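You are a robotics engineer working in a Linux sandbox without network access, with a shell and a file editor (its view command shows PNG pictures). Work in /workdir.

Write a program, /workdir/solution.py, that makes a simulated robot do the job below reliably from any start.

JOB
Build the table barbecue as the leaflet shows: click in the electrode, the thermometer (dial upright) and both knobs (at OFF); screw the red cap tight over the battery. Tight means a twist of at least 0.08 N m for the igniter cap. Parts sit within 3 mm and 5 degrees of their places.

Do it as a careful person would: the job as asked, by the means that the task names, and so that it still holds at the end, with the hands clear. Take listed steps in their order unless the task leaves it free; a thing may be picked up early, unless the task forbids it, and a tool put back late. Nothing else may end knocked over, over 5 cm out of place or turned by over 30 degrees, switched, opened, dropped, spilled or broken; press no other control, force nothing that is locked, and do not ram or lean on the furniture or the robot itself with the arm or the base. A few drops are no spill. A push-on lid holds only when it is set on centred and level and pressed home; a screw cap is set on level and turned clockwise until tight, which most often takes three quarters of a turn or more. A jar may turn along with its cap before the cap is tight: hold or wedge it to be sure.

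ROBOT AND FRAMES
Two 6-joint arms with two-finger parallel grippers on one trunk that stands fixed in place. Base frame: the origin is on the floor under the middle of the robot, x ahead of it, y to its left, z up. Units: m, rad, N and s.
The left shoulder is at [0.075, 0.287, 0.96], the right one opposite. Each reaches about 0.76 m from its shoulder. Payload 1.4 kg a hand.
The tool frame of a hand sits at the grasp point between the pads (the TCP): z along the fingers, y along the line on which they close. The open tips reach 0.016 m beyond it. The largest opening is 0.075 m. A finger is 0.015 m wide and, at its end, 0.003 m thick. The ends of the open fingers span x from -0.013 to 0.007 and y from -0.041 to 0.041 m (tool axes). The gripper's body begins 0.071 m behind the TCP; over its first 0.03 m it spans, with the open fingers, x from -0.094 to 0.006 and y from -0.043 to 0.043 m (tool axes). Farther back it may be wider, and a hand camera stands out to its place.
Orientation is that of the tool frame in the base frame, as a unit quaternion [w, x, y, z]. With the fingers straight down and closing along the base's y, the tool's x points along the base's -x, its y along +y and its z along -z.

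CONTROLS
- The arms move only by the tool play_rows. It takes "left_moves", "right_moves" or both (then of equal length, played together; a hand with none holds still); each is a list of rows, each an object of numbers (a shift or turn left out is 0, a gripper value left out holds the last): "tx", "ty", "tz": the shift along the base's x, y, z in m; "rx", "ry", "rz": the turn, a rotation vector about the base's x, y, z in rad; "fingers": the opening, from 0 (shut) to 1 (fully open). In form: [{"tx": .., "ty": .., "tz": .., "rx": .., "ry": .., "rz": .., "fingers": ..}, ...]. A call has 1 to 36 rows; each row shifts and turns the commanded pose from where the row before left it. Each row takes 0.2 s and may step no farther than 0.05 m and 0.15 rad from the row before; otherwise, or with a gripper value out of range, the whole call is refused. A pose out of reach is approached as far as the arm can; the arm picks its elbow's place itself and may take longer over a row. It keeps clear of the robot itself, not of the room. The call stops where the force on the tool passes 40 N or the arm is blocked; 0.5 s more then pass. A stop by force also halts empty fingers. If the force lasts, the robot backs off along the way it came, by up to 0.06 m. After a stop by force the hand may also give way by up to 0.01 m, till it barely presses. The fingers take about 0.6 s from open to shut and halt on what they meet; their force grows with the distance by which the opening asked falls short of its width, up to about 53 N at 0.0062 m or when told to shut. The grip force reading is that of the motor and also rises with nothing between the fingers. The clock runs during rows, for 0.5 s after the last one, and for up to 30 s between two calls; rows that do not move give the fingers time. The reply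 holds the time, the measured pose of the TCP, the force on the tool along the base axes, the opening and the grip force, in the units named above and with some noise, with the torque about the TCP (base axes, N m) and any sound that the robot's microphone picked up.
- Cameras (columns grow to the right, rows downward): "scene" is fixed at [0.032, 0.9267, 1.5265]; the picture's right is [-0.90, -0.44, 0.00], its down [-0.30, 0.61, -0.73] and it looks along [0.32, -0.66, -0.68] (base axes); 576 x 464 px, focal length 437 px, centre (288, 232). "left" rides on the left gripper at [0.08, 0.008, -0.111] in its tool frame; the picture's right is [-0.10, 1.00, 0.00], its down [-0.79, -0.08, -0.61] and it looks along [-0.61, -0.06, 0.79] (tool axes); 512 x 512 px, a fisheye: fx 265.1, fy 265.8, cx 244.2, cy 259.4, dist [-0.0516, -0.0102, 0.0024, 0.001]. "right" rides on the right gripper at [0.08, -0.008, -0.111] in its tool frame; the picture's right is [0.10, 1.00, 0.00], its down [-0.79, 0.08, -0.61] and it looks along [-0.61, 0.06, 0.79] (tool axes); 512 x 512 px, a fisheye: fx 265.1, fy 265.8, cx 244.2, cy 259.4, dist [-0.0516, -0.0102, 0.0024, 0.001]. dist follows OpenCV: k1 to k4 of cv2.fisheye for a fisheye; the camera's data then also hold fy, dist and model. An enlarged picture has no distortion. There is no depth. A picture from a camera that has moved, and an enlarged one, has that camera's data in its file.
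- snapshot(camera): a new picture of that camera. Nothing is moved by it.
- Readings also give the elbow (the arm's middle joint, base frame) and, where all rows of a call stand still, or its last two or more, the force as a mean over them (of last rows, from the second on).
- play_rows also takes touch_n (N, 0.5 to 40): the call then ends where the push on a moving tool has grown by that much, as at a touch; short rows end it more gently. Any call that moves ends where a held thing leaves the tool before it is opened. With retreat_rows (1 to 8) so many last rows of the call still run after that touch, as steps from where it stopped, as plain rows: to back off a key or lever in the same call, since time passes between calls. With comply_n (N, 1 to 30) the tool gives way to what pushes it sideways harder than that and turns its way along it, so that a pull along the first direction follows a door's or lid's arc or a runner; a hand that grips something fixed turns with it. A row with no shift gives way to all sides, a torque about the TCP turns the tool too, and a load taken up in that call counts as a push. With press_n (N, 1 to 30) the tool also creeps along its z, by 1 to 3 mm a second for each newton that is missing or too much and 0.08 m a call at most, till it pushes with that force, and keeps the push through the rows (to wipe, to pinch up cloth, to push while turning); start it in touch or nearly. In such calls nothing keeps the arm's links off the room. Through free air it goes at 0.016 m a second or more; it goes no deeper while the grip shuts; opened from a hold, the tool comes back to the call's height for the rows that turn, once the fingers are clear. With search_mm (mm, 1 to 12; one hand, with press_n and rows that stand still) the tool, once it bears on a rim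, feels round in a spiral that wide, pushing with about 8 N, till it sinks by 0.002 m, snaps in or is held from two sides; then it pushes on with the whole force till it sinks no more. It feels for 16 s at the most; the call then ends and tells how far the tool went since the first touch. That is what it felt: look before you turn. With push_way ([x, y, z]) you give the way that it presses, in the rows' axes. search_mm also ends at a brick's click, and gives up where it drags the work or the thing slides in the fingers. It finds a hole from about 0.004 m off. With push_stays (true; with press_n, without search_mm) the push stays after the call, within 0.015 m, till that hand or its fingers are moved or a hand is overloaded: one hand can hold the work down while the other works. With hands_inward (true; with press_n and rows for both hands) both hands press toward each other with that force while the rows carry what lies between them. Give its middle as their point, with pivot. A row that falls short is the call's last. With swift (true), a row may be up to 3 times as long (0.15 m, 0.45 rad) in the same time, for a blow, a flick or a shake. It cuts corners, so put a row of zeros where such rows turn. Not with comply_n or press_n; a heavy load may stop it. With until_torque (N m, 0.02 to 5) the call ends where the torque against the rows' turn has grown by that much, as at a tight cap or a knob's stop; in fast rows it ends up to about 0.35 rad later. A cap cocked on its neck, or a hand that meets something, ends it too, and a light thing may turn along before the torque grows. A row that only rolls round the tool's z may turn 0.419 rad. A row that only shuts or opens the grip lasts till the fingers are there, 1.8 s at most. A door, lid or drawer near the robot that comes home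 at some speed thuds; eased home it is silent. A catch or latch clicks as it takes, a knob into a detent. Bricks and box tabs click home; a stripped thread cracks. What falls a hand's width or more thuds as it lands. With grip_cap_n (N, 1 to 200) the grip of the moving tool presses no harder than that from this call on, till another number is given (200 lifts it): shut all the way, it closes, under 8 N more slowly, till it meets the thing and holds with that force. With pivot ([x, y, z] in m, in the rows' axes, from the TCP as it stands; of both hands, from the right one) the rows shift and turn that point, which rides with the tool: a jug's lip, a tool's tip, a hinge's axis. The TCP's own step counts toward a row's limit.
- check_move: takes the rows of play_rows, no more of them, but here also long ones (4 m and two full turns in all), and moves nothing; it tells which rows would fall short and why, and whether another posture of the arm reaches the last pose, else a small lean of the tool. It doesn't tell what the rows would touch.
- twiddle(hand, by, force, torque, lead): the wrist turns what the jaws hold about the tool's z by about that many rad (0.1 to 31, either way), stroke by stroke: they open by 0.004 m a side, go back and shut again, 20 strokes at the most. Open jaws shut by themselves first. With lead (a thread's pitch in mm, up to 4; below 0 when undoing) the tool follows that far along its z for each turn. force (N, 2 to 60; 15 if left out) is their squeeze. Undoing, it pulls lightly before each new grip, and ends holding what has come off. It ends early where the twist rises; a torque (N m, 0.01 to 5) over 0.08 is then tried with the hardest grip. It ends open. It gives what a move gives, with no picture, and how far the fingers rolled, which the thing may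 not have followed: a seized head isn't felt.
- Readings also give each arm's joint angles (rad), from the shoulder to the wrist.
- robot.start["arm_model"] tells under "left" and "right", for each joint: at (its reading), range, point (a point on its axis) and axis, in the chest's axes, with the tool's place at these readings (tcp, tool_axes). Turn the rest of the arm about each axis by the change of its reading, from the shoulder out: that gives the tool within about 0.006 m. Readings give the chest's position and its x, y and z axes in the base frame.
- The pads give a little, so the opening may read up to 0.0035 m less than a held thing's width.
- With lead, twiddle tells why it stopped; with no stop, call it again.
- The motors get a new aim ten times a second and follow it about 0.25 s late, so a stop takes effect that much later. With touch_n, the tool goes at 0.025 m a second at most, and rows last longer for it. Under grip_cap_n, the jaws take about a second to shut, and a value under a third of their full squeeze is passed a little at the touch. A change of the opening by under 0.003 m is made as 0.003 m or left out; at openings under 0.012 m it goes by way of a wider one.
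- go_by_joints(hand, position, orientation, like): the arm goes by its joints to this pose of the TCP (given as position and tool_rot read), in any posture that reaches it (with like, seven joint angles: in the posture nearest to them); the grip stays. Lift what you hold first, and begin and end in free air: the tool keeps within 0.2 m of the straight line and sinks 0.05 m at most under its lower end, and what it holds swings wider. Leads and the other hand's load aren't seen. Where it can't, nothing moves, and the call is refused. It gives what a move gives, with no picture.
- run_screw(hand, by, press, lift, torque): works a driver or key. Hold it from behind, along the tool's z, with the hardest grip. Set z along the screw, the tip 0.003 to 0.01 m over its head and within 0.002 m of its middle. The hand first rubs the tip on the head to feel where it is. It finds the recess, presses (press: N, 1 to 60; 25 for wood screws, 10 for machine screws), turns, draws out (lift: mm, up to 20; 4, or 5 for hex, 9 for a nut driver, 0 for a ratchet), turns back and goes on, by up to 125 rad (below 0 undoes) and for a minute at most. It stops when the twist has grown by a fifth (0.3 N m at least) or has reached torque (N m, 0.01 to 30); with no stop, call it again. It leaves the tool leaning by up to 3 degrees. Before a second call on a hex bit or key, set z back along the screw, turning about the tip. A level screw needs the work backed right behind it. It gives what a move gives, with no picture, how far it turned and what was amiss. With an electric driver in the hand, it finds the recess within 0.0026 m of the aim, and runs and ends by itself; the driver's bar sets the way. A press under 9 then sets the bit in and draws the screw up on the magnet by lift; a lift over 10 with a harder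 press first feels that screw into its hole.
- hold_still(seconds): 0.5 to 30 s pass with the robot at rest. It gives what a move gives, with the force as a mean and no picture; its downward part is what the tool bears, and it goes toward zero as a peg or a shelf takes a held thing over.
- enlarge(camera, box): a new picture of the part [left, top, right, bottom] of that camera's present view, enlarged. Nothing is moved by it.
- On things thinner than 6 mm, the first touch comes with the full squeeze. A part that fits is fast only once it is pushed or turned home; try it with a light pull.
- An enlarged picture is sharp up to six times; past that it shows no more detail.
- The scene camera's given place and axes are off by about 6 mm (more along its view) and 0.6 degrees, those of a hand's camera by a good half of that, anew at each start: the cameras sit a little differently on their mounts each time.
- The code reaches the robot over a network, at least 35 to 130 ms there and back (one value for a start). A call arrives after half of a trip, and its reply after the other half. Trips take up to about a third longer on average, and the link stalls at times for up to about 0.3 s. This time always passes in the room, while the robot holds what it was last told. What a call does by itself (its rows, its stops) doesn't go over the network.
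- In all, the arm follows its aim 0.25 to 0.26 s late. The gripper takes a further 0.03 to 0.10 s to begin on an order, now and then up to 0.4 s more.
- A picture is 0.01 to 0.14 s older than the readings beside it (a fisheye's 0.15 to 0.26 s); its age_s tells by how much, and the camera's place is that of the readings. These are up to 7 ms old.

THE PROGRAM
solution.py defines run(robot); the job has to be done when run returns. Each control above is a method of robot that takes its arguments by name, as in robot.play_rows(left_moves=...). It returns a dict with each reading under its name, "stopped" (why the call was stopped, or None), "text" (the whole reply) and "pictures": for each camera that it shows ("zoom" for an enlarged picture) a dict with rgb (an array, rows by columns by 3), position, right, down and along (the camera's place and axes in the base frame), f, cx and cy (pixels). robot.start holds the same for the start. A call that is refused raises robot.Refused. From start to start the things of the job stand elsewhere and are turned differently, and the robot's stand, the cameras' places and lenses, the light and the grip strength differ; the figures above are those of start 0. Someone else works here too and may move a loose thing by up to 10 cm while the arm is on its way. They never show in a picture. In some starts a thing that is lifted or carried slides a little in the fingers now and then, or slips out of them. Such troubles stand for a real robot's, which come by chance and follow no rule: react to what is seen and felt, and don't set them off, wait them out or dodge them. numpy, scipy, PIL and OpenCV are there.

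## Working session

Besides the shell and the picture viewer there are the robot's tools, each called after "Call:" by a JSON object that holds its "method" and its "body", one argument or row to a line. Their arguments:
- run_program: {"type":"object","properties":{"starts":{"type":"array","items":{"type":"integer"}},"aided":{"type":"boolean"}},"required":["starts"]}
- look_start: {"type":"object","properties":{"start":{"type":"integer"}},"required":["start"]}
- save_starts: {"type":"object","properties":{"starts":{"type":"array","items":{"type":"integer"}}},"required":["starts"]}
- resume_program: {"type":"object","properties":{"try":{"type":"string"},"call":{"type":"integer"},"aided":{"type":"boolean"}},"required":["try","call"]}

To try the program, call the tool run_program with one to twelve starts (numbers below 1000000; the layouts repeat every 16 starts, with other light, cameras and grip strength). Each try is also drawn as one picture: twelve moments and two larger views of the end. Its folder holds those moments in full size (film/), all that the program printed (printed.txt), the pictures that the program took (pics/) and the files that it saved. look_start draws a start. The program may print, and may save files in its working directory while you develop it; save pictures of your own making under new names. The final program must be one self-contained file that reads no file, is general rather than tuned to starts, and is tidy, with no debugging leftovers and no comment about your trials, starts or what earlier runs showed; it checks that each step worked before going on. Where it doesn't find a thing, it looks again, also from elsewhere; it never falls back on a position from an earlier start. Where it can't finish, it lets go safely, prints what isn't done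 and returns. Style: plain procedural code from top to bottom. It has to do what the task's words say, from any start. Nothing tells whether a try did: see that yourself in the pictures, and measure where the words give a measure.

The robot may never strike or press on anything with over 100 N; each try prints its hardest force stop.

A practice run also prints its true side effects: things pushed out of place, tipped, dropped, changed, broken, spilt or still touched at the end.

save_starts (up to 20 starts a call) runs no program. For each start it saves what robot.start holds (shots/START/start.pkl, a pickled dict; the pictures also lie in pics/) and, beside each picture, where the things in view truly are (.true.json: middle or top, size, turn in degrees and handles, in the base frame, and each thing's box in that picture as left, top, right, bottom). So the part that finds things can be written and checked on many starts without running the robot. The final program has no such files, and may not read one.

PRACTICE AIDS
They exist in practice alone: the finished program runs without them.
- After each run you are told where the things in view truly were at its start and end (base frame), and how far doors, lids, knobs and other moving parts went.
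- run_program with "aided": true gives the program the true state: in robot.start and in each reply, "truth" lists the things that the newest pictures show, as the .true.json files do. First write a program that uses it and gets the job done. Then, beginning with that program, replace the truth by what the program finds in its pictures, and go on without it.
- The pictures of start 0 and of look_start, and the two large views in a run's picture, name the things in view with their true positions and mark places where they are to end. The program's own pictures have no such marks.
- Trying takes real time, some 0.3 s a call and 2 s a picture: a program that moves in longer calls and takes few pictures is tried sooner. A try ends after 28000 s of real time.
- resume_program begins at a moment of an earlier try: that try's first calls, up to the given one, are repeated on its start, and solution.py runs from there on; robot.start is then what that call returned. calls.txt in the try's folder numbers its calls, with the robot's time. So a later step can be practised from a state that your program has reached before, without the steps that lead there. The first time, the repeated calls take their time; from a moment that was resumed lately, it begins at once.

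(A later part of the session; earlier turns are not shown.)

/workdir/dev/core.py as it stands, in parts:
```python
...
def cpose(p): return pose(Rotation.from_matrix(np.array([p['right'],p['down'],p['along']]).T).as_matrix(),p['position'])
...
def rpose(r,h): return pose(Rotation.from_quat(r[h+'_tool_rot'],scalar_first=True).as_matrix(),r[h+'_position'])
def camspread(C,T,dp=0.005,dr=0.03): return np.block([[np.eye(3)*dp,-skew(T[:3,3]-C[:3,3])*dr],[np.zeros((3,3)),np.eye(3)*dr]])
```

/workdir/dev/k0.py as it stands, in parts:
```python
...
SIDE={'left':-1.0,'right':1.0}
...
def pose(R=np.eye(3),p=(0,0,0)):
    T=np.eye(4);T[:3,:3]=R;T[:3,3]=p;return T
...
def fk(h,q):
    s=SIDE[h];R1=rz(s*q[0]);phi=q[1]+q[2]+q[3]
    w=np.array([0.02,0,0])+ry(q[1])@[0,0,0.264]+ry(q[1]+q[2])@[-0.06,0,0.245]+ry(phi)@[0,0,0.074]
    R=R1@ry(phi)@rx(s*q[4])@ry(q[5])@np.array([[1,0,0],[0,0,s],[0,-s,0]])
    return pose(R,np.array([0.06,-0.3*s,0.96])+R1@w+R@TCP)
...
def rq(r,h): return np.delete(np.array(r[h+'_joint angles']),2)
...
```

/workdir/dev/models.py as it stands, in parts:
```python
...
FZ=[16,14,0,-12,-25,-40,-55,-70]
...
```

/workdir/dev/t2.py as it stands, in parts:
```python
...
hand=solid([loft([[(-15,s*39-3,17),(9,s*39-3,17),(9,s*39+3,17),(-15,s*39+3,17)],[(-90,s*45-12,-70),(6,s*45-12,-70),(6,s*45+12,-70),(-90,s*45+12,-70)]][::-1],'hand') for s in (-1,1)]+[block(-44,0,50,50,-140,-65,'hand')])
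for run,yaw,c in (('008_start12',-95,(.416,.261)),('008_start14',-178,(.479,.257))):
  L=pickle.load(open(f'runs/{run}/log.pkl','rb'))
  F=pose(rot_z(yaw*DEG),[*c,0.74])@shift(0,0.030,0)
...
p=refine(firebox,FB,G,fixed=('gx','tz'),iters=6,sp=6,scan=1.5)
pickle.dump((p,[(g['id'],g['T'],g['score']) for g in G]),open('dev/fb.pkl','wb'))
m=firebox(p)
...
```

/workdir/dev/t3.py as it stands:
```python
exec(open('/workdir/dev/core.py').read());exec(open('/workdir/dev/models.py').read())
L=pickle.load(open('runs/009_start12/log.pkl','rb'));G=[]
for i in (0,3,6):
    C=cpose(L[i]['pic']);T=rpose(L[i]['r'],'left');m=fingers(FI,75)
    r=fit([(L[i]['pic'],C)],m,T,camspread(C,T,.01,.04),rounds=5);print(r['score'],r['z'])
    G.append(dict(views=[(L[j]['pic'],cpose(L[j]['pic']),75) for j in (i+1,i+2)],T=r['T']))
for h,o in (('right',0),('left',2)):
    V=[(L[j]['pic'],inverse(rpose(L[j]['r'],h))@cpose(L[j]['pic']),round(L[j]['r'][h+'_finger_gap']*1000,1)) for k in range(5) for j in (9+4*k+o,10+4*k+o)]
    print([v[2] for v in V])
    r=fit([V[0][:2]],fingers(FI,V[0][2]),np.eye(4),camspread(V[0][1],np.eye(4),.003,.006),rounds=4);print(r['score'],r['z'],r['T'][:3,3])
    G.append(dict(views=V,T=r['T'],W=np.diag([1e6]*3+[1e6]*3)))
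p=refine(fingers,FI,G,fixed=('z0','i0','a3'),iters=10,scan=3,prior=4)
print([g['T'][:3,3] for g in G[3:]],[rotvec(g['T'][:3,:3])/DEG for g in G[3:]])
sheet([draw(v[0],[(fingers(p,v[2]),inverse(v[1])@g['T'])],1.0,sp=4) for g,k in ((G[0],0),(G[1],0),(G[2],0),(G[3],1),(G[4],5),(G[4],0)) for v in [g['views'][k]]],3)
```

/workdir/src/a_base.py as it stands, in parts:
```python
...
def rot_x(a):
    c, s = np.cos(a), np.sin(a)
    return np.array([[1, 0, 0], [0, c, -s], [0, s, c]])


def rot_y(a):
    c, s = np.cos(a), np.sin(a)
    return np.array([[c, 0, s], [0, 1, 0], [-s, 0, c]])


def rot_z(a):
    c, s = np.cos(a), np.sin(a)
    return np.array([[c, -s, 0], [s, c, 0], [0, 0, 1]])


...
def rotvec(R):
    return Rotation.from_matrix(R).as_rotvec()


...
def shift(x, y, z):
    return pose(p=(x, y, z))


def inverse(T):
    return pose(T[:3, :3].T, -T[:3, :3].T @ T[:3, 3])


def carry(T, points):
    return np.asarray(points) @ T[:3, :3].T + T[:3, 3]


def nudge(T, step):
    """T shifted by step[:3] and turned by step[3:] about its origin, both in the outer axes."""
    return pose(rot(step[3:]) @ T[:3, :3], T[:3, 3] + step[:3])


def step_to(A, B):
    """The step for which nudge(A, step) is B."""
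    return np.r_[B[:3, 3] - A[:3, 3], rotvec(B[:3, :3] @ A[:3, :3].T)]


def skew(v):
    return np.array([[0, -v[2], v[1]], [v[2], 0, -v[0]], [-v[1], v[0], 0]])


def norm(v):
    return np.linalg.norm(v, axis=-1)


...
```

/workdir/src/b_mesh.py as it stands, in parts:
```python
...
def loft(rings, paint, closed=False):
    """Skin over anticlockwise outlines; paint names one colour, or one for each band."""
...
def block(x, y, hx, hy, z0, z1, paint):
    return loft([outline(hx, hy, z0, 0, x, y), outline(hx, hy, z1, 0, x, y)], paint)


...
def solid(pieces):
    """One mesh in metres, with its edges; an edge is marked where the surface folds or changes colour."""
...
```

View /workdir/v/a.png

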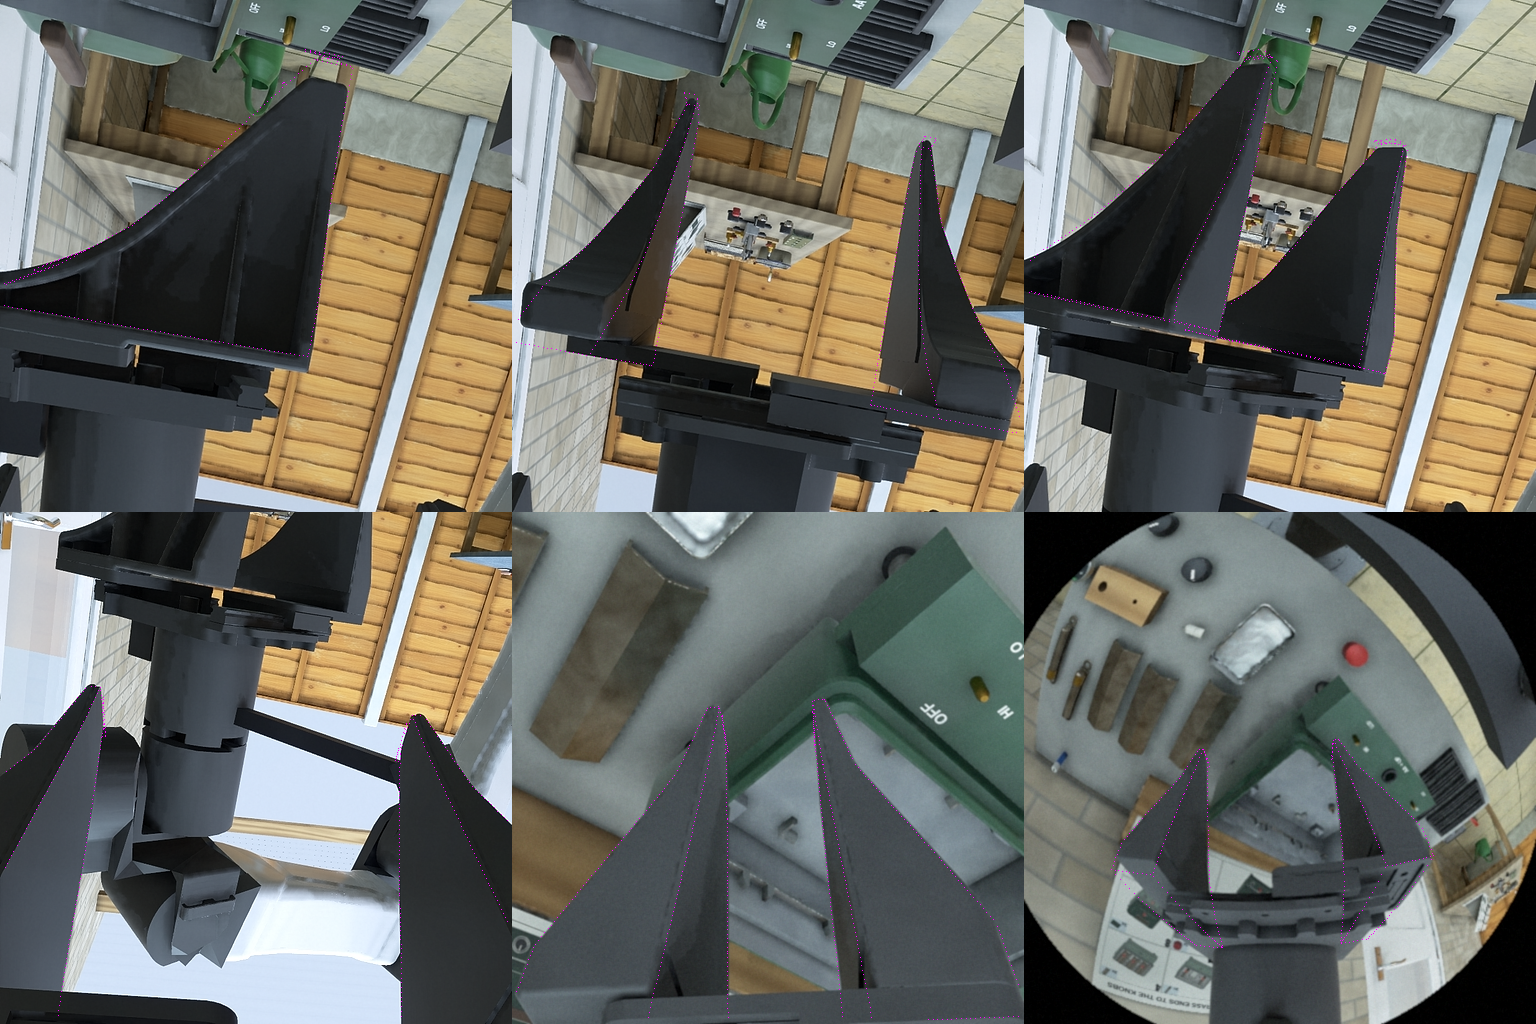

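```bash
cd /workdir; python3 - <<'E'
s=open('dev/models.py').read()
s=s[:s.index('FZ=')]+'''FZ=[16,14,0,-12,-25,-40,-55,-66]
FI=dict(a0=4.5,a1=6.5,a2=6.5,a3=6,b0=-3,b1=-5.5,b2=-16,b3=-26,b4=-36,b5=-50,b6=-70,b7=-94,o0=2.2,o1=3,o2=5.5,o3=7.5,o4=12.5,o5=18.6,o6=24.4,o7=24.4,i0=0,i1=0.9,i2=3.9,zb=-66,dx=0,dz=0)
def fingers(p,gap):
    R=[]
    for k,z in enumerate(FZ):
        a=p['a0'] if k==0 else np.interp(z,[-70,0,14],[p['a3'],p['a2'],p['a1']]);i=np.interp(z,[-70,-12,16],[p['i2'],p['i1'],p['i0']])+gap/2;o=p[f'o{k}']+gap/2;b=p[f'b{k}']
        if k==7: z=p['zb']
        R.append([(a,o,z),(b,o,z),(b,i,z),(a,i,z)])
    R=np.array(R)[::-1]
    return solid([loft(R,'hand'),loft(R[:,::-1]*(1,-1,1),'hand')])
'''
open('dev/models.py','w').write(s)
s=open('dev/t3.py').read()
s=s.replace("    G.append(dict(views=[(L[j]['pic'],cpose(L[j]['pic']),75) for j in (i+1,i+2)],T=r['T']))","""    V=[(L[j]['pic'],cpose(L[j]['pic'])) for j in (i+1,i+2)]
    r=fit(V,m,r['T'],np.diag([.003]*3+[.01]*3),rounds=5);print(r['score'])
    G.append(dict(views=[v+(75,) for v in V],T=r['T']))""").replace("fixed=('z0','i0','a3'),iters=10,scan=3,prior=4","fixed=('i0','a3','a0','a1','a2','b0','o0','o1','dx','dz'),iters=10,scan=1.5,prior=2")
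s+='''
o={'left':[],'right':[]}
for st in range(16):
    d=pickle.load(open(f'shots/{st}/start.pkl','rb'))
    for h in o:
        pic=d['pictures'][h];C=inverse(rpose(d,h))@cpose(pic)
        r=fit([(pic,C)],fingers(p,75),np.eye(4),camspread(C,np.eye(4),.003,.006),[(solid([block(-44,0,50,45,-140,-66,'hand')]),np.eye(4))],rounds=5);o[h].append(np.r_[r['T'][:3,3]*1000,rotvec(r['T'][:3,:3])/DEG,r['score'],C[:3,3]*1000])
for h in o: print(h,np.mean(o[h],0).round(2),np.std(o[h],0).round(2))
'''
open('dev/t3.py','w').write(s)
E
python3 dev/t3.py
```

```text
0.8526500397662741 [-0.1478 -0.1908 -2.7158  1.3862  1.8893  0.5852]
0.6166980431349707
0.6514871034286975 [-0.3919 -1.8071 -3.182   2.6794  2.0979 -0.0512]
0.5999687325987282
0.716638019114178 [-0.67   -0.1993 -1.7425  0.6451  2.8804 -0.0174]
0.523131579670496
[74.9, 74.9, 45.0, 45.0, 23.0, 23.0, 7.9, 7.9, 0.0, 0.0]
0.5502818199852242 [-0.3019  0.2416  0.7446  0.2071 -1.9117  1.1837] [-0.0022  0.      0.0013]
[74.9, 74.9, 45.0, 45.0, 23.0, 23.0, 7.9, 7.9, 0.0, 0.0]
0.49603940444421296 [-1.621  -0.6017  1.2286 -0.9821 -1.216   1.2163] [-0.0056 -0.0017  0.0031]
0 0.523 0.43 2.81 | 1 0.546 0.46 2.46 | 2 0.555 0.46 1.86 | 3 0.525 0.34 1.26 | 4 0.528 0.33 1.58 | 5 0.531 0.35 1.06 | 6 0.533 0.35 0.38 | 7 0.534 0.36 0.11 | 8 0.535 0.36 0.18 | 9 0.534 0.36 0.25 | 
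dict(a0=4.5,a1=6.5,a2=6.5,a3=6,b0=-3,b1=-4.05,b2=-17.43,b3=-28.09,b4=-39.12,b5=-54.17,b6=-81.24,b7=-89.3,o0=2.2,o1=3,o2=5.25,o3=7.29,o4=12.5,o5=18.87,o6=24.92,o7=23.4,i0=0,i1=0.83,i2=4.42,zb=-64.97,dx=0,dz=0)
[array([-0.0017, -0.    , -0.0008]), array([-0.0054, -0.0014,  0.0016])] [array([-0.3416, -0.6911,  0.1451]), array([-0.2973, -0.5455,  0.5091])]
left [   0.45   -0.14   -0.12    0.     -0.41    0.11    0.64   80.69    7.78 -111.24] [3.29 3.03 3.26 0.23 0.16 0.18 0.04 0.87 0.96 0.2 ]
right [  -2.07   -0.5     1.3     0.14   -0.52   -0.03    0.71   80.4    -7.97 -110.84] [3.3  1.8  3.55 0.28 0.19 0.16 0.03 0.33 0.42 0.15]
```

View /workdir/v/a.png

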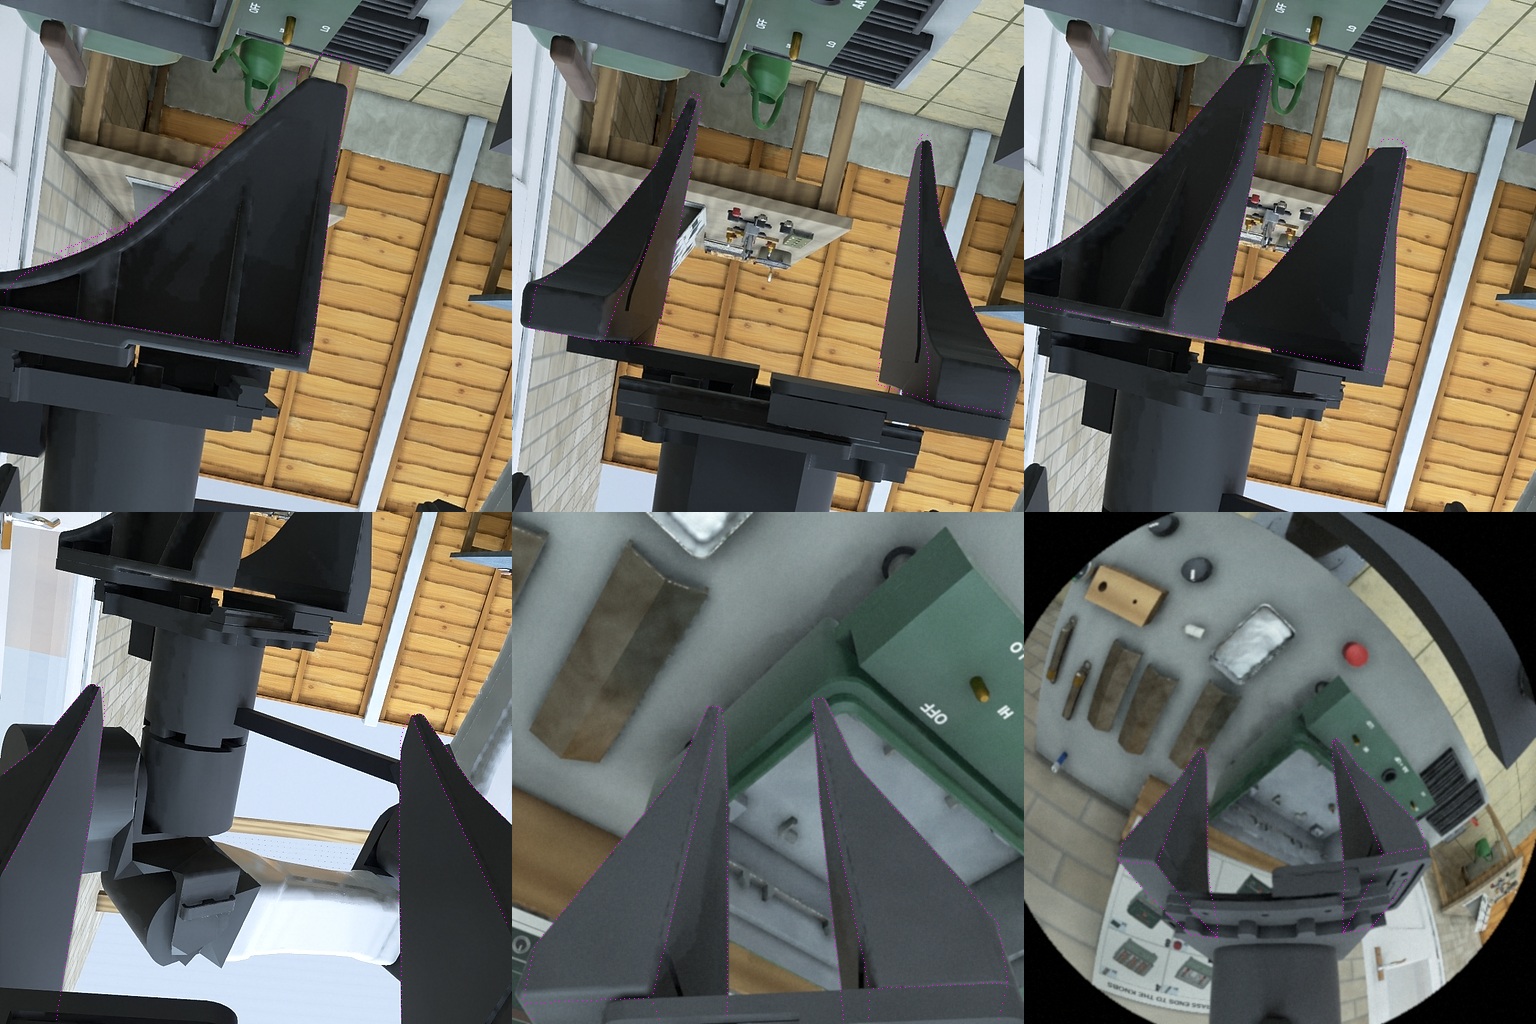

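```bash
cd /workdir
cat > dev/t4.py <<'E'
exec(open('/workdir/dev/core.py').read())
import k0
from scipy.optimize import least_squares
p,G=pickle.load(open('dev/fb.pkl','rb'))
def chain(h,q):
    s=k0.SIDE[h];R1=rot_z(s*q[0]);o=np.array([0.06,-0.3*s,0.96]);phi=q[1]+q[2]+q[3]
    p2=o+R1@[0.02,0,0];p3=p2+R1@rot_y(q[1])@[0,0,0.264];p4=p3+R1@rot_y(q[1]+q[2])@[-0.06,0,0.245];p5=p4+R1@rot_y(phi)@[0,0,0.074]
    y=R1[:,1];x5=R1@rot_y(phi)@[s,0,0];z6=R1@rot_y(phi)@rot_x(s*q[4])@[0,1,0]
    return np.array([o,p2,p3,p4,p5,p5]),np.array([[0,0,s],y,y,y,x5,z6])
def torque(h,q):
    P,A=chain(h,q);T=k0.fk(h,q);ms=[(1.4,(P[1]+P[2])/2,1),(1.0,(P[2]+P[3])/2,2),(0.45,(P[3]+P[4])/2,3),(0.4,P[4],4),(0.7,carry(T,[-0.04,0,-0.1]),5)]
    return np.array([sum(np.cross(c-P[j],[0,0,-9.81*m])@A[j] for m,c,k in ms if k>=j) for j in range(6)])
if __name__=='__main__':
 for run,yaw,c in (('008_start12',-95,(.416,.261)),('008_start14',-178,(.479,.257))):
  L=pickle.load(open(f'runs/{run}/log.pkl','rb'));F0=pose(rot_z(yaw*DEG),[*c,0.74])@shift(0,0.0305,0)
  for h in ('left','right'):
    D=[(k0.rq(L[i]['r'],h),cpose(L[i]['pic']),T) for (r,i),T,s in G if r==run and L[i]['h']==h and s>0.58]
    tq=[torque(h,q) for q,_,_ in D]
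    for mode in (0,1):
      def res(x):
        F=nudge(F0,np.r_[x[12:15],0,0,x[15]]);o=[]
        for (q,C,T),t in zip(D,tq):
            Ct=k0.fk(h,q+x[:6]+mode*x[16:22]*t)@inverse(k0.fk(h,q))@C@nudge(np.eye(4),x[6:12])
            o+=list(step_to(Ct,F@inverse(T)@C)/np.repeat([1e-3,0.2*DEG],3))
        return np.r_[o,x[:6]/0.05,x[6:9]/0.004,x[9:12]/0.007,x[12:15]/0.0003,x[15]/0.005,x[16:22]/0.02]
      s=least_squares(res,np.zeros(22));r=s.fun[:6*len(D)].reshape(-1,6)*np.repeat([1,.2],3)
      print(run,h,len(D),'off',(s.x[:6]/DEG).round(1),'k',(s.x[16:]/DEG).round(2),'mount',(s.x[6:9]*1e3).round(1),(s.x[9:12]/DEG).round(1),'rms',r.std(0).round(2))
    if h=='left':
      # residual in joint space
      out=[]
      for (q,C,T),rr,t in zip(D,r,tq):
        P,A=chain(h,q);J=np.vstack([np.cross(A,C[:3,3]-P).T,A.T]);out.append(np.r_[np.linalg.solve(J,rr*np.repeat([1e-3,DEG],3))/DEG,t[1:],q[5]])
      if run.endswith('12'): print(np.array(out).round(2))
E
cd dev && cd .. && PYTHONPATH=dev python3 dev/t4.py
```

```text
Traceback (most recent call last):
  File "/workdir/dev/t4.py", line 1, in <module>
    exec(open('/workdir/dev/core.py').read())
    ~~~~^^^^^^^^^^^^^^^^^^^^^^^^^^^^^^^^^^^^^
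  File "<string>", line 4, in <module>
  File "/workdir/src/a_base.py", line 2, in <module>
    import cv2
ModuleNotFoundError: No module named 'cv2'
```

```bash
cd /workdir; python3 dev/t4.py
```

```text
008_start12 left 19 off [ 1.  -0.5  1.2 -1.4  1.9 -0.2] k [0. 0. 0. 0. 0. 0.] mount [ 1.1 -0.8 -5.3] [ 0.  -0.2 -0.2] rms [1.13 0.6  1.04 0.17 0.13 0.12]
008_start12 left 19 off [ 1.  -0.6  2.1 -1.5  1.9 -0.2] k [-0.    0.01 -0.18  0.62 -0.66  0.11] mount [ 1.  -0.8 -5.1] [-0.  -0.3 -0.2] rms [1.21 0.69 0.81 0.11 0.09 0.13]
[[-0.1  -0.44  0.49 -0.14 -0.14  0.04  4.87  5.27  0.25 -0.02  0.   -0.92]
 [-0.26 -0.42  0.75 -0.23 -0.12 -0.52  6.51  5.04 -0.02  0.24 -0.    1.34]
 [ 0.17  0.29 -0.38  0.27  0.11  0.23  6.4   4.65 -0.04 -0.34  0.01 -1.03]
 [ 0.1  -0.1   0.28 -0.12  0.19 -0.04  6.38  5.21  0.13  0.06 -0.   -0.2 ]
 [ 0.07 -0.55  0.94 -0.48 -0.08 -0.02  9.52  5.17  0.12 -0.1   0.01 -0.02]
 [-0.32  0.31 -0.33  0.47 -0.12 -0.54  0.49  5.27  0.28  0.33 -0.01  1.19]
 [-0.05  0.09  0.09 -0.1   0.01 -0.11  8.69  4.84 -0.2   0.29 -0.01 -1.19]
 [-0.54  0.43 -0.26  0.25 -0.34 -0.32  1.36  5.54  0.47  0.26 -0.   -0.79]
 [ 0.05 -0.67  0.73 -0.34  0.06  0.16  7.51  4.98 -0.08  0.07 -0.   -1.43]
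 [ 0.1   0.26 -0.36  0.3   0.03  0.13  5.08  5.39  0.34 -0.21  0.01 -0.26]
 [-0.12 -0.01  0.22 -0.14  0.09 -0.05  7.65  5.01 -0.04  0.21 -0.01 -0.4 ]
 [ 0.24  0.35 -0.28 -0.63  0.14  0.59  2.41  4.8   0.47  0.36 -0.01  1.51]
 [-0.05 -0.08  0.03  0.02  0.09  0.14  5.36  5.34  0.27  0.04 -0.    0.42]
 [ 0.02  0.28 -0.35  0.09 -0.08  0.13  4.51  5.02  0.25 -0.27  0.02 -0.63]
 [ 0.19 -0.    0.15 -0.18  0.    0.01  9.11  4.99 -0.06 -0.22  0.01 -0.01]
 [-0.07 -0.03  0.59 -0.3  -0.15 -0.41  9.38  5.06 -0.02  0.25 -0.01  0.02]
 [ 0.01 -0.05 -0.06  0.17 -0.    0.06  2.74  5.45  0.38  0.23  0.01 -1.69]
 [ 0.09 -0.2   0.25 -0.09  0.   -0.01  6.03  5.32  0.26 -0.07  0.    0.75]
 [-0.04  0.15 -0.39  0.14 -0.05 -0.03  2.87  5.82  0.77 -0.   -0.    0.13]]
008_start12 right 9 off [ 1.9 -1.3  1.6 -4.   2.2 -2.4] k [0. 0. 0. 0. 0. 0.] mount [ 2.3 -2.1  0.9] [-0.  -0.4 -0.4] rms [0.65 0.55 1.29 0.11 0.16 0.11]
008_start12 right 9 off [ 1.9 -2.7  2.  -4.3  2.2 -2.4] k [ 0.    0.13 -0.09  0.64  0.96  0.41] mount [ 1.6 -2.8  1.3] [ 0.  -0.3 -0.4] rms [0.63 0.67 0.43 0.12 0.11 0.11]
008_start14 left 19 off [-0.4  0.  -0.   0.8 -1.2  0.9] k [0. 0. 0. 0. 0. 0.] mount [-0.   2.2 -0.4] [-0.1 -0.  -0. ] rms [0.62 0.65 0.68 0.12 0.11 0.13]
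008_start14 left 19 off [-0.4  0.2 -0.5  0.7 -1.2  0.9] k [-0.   -0.03  0.09  0.01  0.    0.17] mount [ 0.   2.2 -0.4] [-0.1 -0.  -0. ] rms [0.6  0.65 0.59 0.11 0.1  0.13]
008_start14 right 10 off [ 0.8 -0.6  1.6 -2.   1.9  3. ] k [0. 0. 0. 0. 0. 0.] mount [ 0.2 -0.8 -1.4] [ 0.2 -0.   0. ] rms [0.65 0.97 1.04 0.1  0.07 0.17]
008_start14 right 10 off [ 0.8 -0.5  0.2 -1.9  1.8  3. ] k [-0.   -0.01  0.25 -0.09  0.51  0.26] mount [ 0.1 -0.7 -1.1] [ 0.1 -0.1  0. ] rms [0.64 0.91 1.03 0.11 0.06 0.16]
```

```bash
cd /workdir
cat > src/e_arm.py <<'E'
# ---------------------------------------------------------------- the arms

HANDS = ("left", "right")
SIDE = {"left": -1.0, "right": 1.0}
JOINT_LOW = np.array([-2.583, -1.536, 0.035, -1.536, 0.035, -2.059])
JOINT_HIGH = np.array([3.019, 2.059, 3.054, 1.536, 3.107, 2.059])
SHOULDER, UPPER_ARM, FOREARM, WRIST = 0.02, 0.264, np.array([-0.06, 0, 0.245]), 0.074
WRIST_TO_TCP = np.array([0.044, 0, 0.1663])


def other(hand):
    return HANDS[hand == "left"]


def arm_base(hand):
    return np.array([0.06, -0.3 * SIDE[hand], 0.96])


def arm_chain(hand, q):
    """A point on each joint's axis, the axes and the tool's pose."""
    s = SIDE[hand]
    R1 = rot_z(s * q[0])
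    R4 = R1 @ rot_y(q[1] + q[2] + q[3])
    R5 = R4 @ rot_x(s * q[4])
    R = R5 @ rot_y(q[5]) @ [[1, 0, 0], [0, 0, s], [0, -s, 0]]
    points = np.cumsum([arm_base(hand), R1[:, 0] * SHOULDER, (R1 @ rot_y(q[1]))[:, 2] * UPPER_ARM,
                        R1 @ rot_y(q[1] + q[2]) @ FOREARM, R4[:, 2] * WRIST, np.zeros(3)], 0)
    axes = np.array([s * UP, R1[:, 1], R1[:, 1], R1[:, 1], s * R4[:, 0], R5[:, 1]])
    return points, axes, pose(R, points[5] + R @ WRIST_TO_TCP)


def forward(hand, q):
    return arm_chain(hand, q)[2]


def joints_for(hand, T):
    """Joint angles (elbow up) for one tool pose or a stack of them; NaN where the arm is too short."""
    s = SIDE[hand]
    R = T[..., :3, :3]
    w = T[..., :3, 3] - R @ WRIST_TO_TCP - arm_base(hand)
    swing = np.arctan2(w[..., 1], w[..., 0])
    c, n = np.cos(swing)[..., None], np.sin(swing)[..., None]
    outward, sideways = c * R[..., 0, :] + n * R[..., 1, :], c * R[..., 1, :] - n * R[..., 0, :]
    q5 = np.arccos(np.clip(s * sideways[..., 2], -1, 1))
    q6 = np.arctan2(sideways[..., 0] * s, -sideways[..., 1] * s) * s
    pitch = np.arctan2(outward[..., 2], R[..., 2, 2]) % (2 * np.pi)
    r = np.hypot(w[..., 0], w[..., 1]) - SHOULDER - WRIST * np.sin(pitch)
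    u = w[..., 2] - WRIST * np.cos(pitch)
    fore = norm(FOREARM)
    cosine = (r * r + u * u - UPPER_ARM ** 2 - fore ** 2) / (2 * UPPER_ARM * fore)
    bend = np.arccos(np.where(abs(cosine) < 1, cosine, np.nan))
    q2 = np.arctan2(r, u) - np.arctan2(fore * np.sin(bend), UPPER_ARM + fore * np.cos(bend))
    q3 = bend + np.arctan2(-FOREARM[0], FOREARM[2])
    return np.stack([s * swing, q2, q3, pitch - q2 - q3, q5, q6], -1)


def joint_room(q):
    """How far (rad) a posture is from the nearest joint stop and from a straight elbow."""
    room = np.minimum(np.minimum(q - JOINT_LOW, JOINT_HIGH - q).min(-1), (q[..., 2] - 0.5) / 2)
    return np.where(np.isnan(room), -1, room)


def pointing(yaw, pitch=0.0):
    """The tool's axes with the fingers down and the camera at the back of this heading, tipped ahead by pitch."""
    return rot_z(yaw) @ rot_y(-pitch) @ np.diag([-1.0, 1.0, -1.0])


E
cat > src/f_world.py <<'E'
# ---------------------------------------------------------------- what is believed: one Kalman filter over all frames
#
# Every node has a parent, a pose T in it and six places in the filter. An arm has fifteen: the zero error of each
# joint, the sag of three of them under the arm's weight, and the present play in each.

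NODES = {}
ARMS = {}
BELIEF = {"cov": np.zeros((0, 0))}
PLAY = np.array([0.07, 0.1, 0.12, 0.15, 0.15, 0.2]) * DEG


def new_places(sigmas):
    old = len(BELIEF["cov"])
    BELIEF["cov"] = np.pad(BELIEF["cov"], (0, len(sigmas)))
    BELIEF["cov"][old:, old:] = np.diag(np.square(sigmas))
    return np.arange(old, old + len(sigmas))


def doubt(across, height, tilt, turn):
    """The spread of a pose, from mm and degrees."""
    return np.diag([across * MM, across * MM, height * MM, tilt * DEG, tilt * DEG, turn * DEG])


def set_node(name, parent, T, spread, **facts):
    """Enters a node, or gives it a new pose that owes nothing to its past."""
    node = NODES.setdefault(name, {})
    if "places" not in node:
        node["places"] = new_places(np.zeros(6))
    node.update(parent=parent, T=T, **facts)
    places = node["places"]
    BELIEF["cov"][places] = 0
    BELIEF["cov"][:, places] = 0
    loosen(name, spread)


def loosen(name, spread):
    places = NODES[name]["places"]
    BELIEF["cov"][np.ix_(places, places)] += spread @ spread.T


def note_readings(reply):
    for hand in HANDS:
        if hand + "_position" not in reply:
            continue
        arm = ARMS[hand]
        w, x, y, z = reply[hand + "_tool_rot"]
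        q = np.delete(reply[hand + "_joint angles"], 2)
        moved = abs(q - arm.get("q", q))
        kept = np.exp(-moved.max() / 0.25 - moved / 0.08)
        play = arm["places"][9:]
        arm["errors"][9:] *= kept
        BELIEF["cov"][play] *= kept[:, None]
        BELIEF["cov"][:, play] *= kept
        BELIEF["cov"][play, play] += PLAY ** 2 * (1 - kept ** 2)
        arm.update(q=q, read=pose(Rotation.from_quat([x, y, z, w]).as_matrix(), reply[hand + "_position"]),
                   gap=reply[hand + "_finger_gap"], force=np.array(reply[hand + "_force"]),
                   torque=np.array(reply[hand + "_wrist_torque"]), squeeze=reply[hand + "_gripper_force"])


def joint_errors(hand, q):
    """True less read joint angles at this posture, and their dependence on the arm's places in the filter."""
    points, axes, T = arm_chain(hand, q)
    weights = np.array([points[2], points[3], carry(T, [-0.04, 0, -0.13])])
    levers = np.cross(weights[None] - points[1:4, None], -UP) @ axes[1]
    sag = (levers * np.triu(np.ones((3, 3)))) @ [12, 10, 10] - [5, 4, 0]
    share = np.hstack([np.eye(6), np.eye(6)[:, 1:4] * sag, np.eye(6)])
    return share @ ARMS[hand]["errors"], share


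def lever(offset):
    """Carries a step over to a point that lies this far off."""
    L = np.eye(6)
    L[:3, 3:] = -skew(offset)
    return L


def both(R):
    return np.kron(np.eye(2), R)


def trace(name):
    """A node's pose in the base frame, and how it steps with each place of the filter."""
    J = np.zeros((6, len(BELIEF["cov"])))
    if name is None:
        return np.eye(4), J
    if name in ARMS:
        arm = ARMS[name]
        error, share = joint_errors(name, arm["q"])
        points, axes, T = arm_chain(name, arm["q"] + error)
        J[:, arm["places"]] = np.vstack([np.cross(axes, T[:3, 3] - points).T, axes.T]) @ share
        return T @ inverse(forward(name, arm["q"])) @ arm["read"], J
    node = NODES[name]
    P, J = trace(node["parent"])
    T = P @ node["T"]
    J = lever(T[:3, 3] - P[:3, 3]) @ J
    J[:, node["places"]] += both(P[:3, :3])
    return T, J


def where(name):
    return trace(name)[0]


def relative(name, base):
    """The pose of a node in the base frame, and how it steps against another node."""
    (T, J), (B, K) = trace(name), trace(base)
    return T, J - lever(T[:3, 3] - B[:3, 3]) @ K


def reparent(name, parent):
    node = NODES[name]
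    T, H = relative(name, parent)
    back = inverse(where(parent))
    A = np.eye(len(BELIEF["cov"]))
    A[node["places"]] = both(back[:3, :3]) @ H
    BELIEF["cov"] = A @ BELIEF["cov"] @ A.T
    node.update(parent=parent, T=back @ T)


def root_of(cov):
    values, vectors = np.linalg.eigh(cov + np.eye(6) * 1e-12)
    return vectors * np.sqrt(np.maximum(values, 1e-12))


def absorb(H, step, info):
    """Takes in a relative pose that has been found to be off by step, with this much information."""
    P = BELIEF["cov"]
    S = H @ P @ H.T + np.eye(6) * 1e-12
    change = P @ H.T @ np.linalg.solve(S, step)
    P = P - P @ H.T @ info @ np.linalg.inv(np.eye(6) + S @ info) @ H @ P
    BELIEF["cov"] = (P + P.T) / 2
    for node in NODES.values():
        node["T"] = nudge(node["T"], change[node["places"]])
    for arm in ARMS.values():
        arm["errors"] += change[arm["places"]]


def camera_pose(lens):
    axes = np.array([lens["right"], lens["down"], lens["along"]]).T
    return pose(Rotation.from_matrix(axes).as_matrix(), lens["position"])


def begin_belief(start):
    NODES.clear()
    BELIEF["cov"] = np.zeros((0, 0))
    for hand in HANDS:
        ARMS[hand] = dict(errors=np.zeros(15), places=new_places(np.r_[[2 * DEG] * 6, [0.1 * DEG] * 3, PLAY]))
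    note_readings(start)
    for hand in HANDS:
        lens = start["pictures"][hand]
        mount = inverse(ARMS[hand]["read"]) @ camera_pose(lens)
        ARMS[hand].update(mount=mount, lens=lens)
        set_node(hand + " camera", hand, mount, doubt(3.5, 3.5, 0.35, 0.35))
    set_node("table", None, shift(0, 0, 0.74), doubt(0, 3, 0, 0))


E
cat > dev/t5.py <<'E'
exec(open('/workdir/dev/core.py').read())
for h in HANDS:
    q=np.array([.3,.4,1.3,1.1,1.2,.7]);print(joints_for(h,forward(h,q)),joint_errors.__name__)
E
python3 dev/t5.py
```

```text
[ 0.3  0.4  1.3  1.1  1.2 -0.7] joint_errors
[0.3    0.4    1.3    1.1    1.2    2.4416] joint_errors
```

```bash
cd /workdir && ls -la src dev && wc -l src/*.py dev/*.py
```

```text
dev:
total 88
drwxr-xr-x 3 agent agent  4096 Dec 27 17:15 .
drwxr-xr-x 9 agent agent  4096 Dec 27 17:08 ..
drwxr-xr-x 2 agent agent  4096 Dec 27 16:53 __pycache__
-rw-r--r-- 1 agent agent  1813 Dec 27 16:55 ba0.py
-rw-r--r-- 1 agent agent   932 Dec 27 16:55 c0.pkl
-rw-r--r-- 1 agent agent  4144 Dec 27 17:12 core.py
-rw-r--r-- 1 agent agent 12380 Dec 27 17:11 fb.pkl
-rw-r--r-- 1 agent agent  4154 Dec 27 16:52 k0.py
-rw-r--r-- 1 agent agent  2752 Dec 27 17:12 models.py
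-rw-r--r-- 1 agent agent   509 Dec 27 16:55 show.py
-rw-r--r-- 1 agent agent   672 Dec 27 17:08 t1.py
-rw-r--r-- 1 agent agent  1393 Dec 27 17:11 t2.py
-rw-r--r-- 1 agent agent  1772 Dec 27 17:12 t3.py
-rw-r--r-- 1 agent agent  2138 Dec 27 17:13 t4.py
-rw-r--r-- 1 agent agent   153 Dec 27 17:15 t5.py
-rw-r--r-- 1 agent agent  1135 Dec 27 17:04 xs.py
-rw-r--r-- 1 agent agent  1375 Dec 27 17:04 xs2.py

src:
total 40
drwxr-xr-x 2 agent agent  4096 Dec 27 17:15 .
drwxr-xr-x 9 agent agent  4096 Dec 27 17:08 ..
-rw-r--r-- 1 agent agent  1734 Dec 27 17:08 a_base.py
-rw-r--r-- 1 agent agent  3773 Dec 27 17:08 b_mesh.py
-rw-r--r-- 1 agent agent 10300 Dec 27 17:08 d_fit.py
-rw-r--r-- 1 agent agent  2803 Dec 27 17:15 e_arm.py
-rw-r--r-- 1 agent agent  5591 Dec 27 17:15 f_world.py
   85 src/a_base.py
   81 src/b_mesh.py
  199 src/d_fit.py
   67 src/e_arm.py
  156 src/f_world.py
   25 dev/ba0.py
   64 dev/core.py
   70 dev/k0.py
   35 dev/models.py
    8 dev/show.py
   12 dev/t1.py
   18 dev/t2.py
   24 dev/t3.py
   33 dev/t4.py
    3 dev/t5.py
   18 dev/xs.py
   20 dev/xs2.py
  918 total
```

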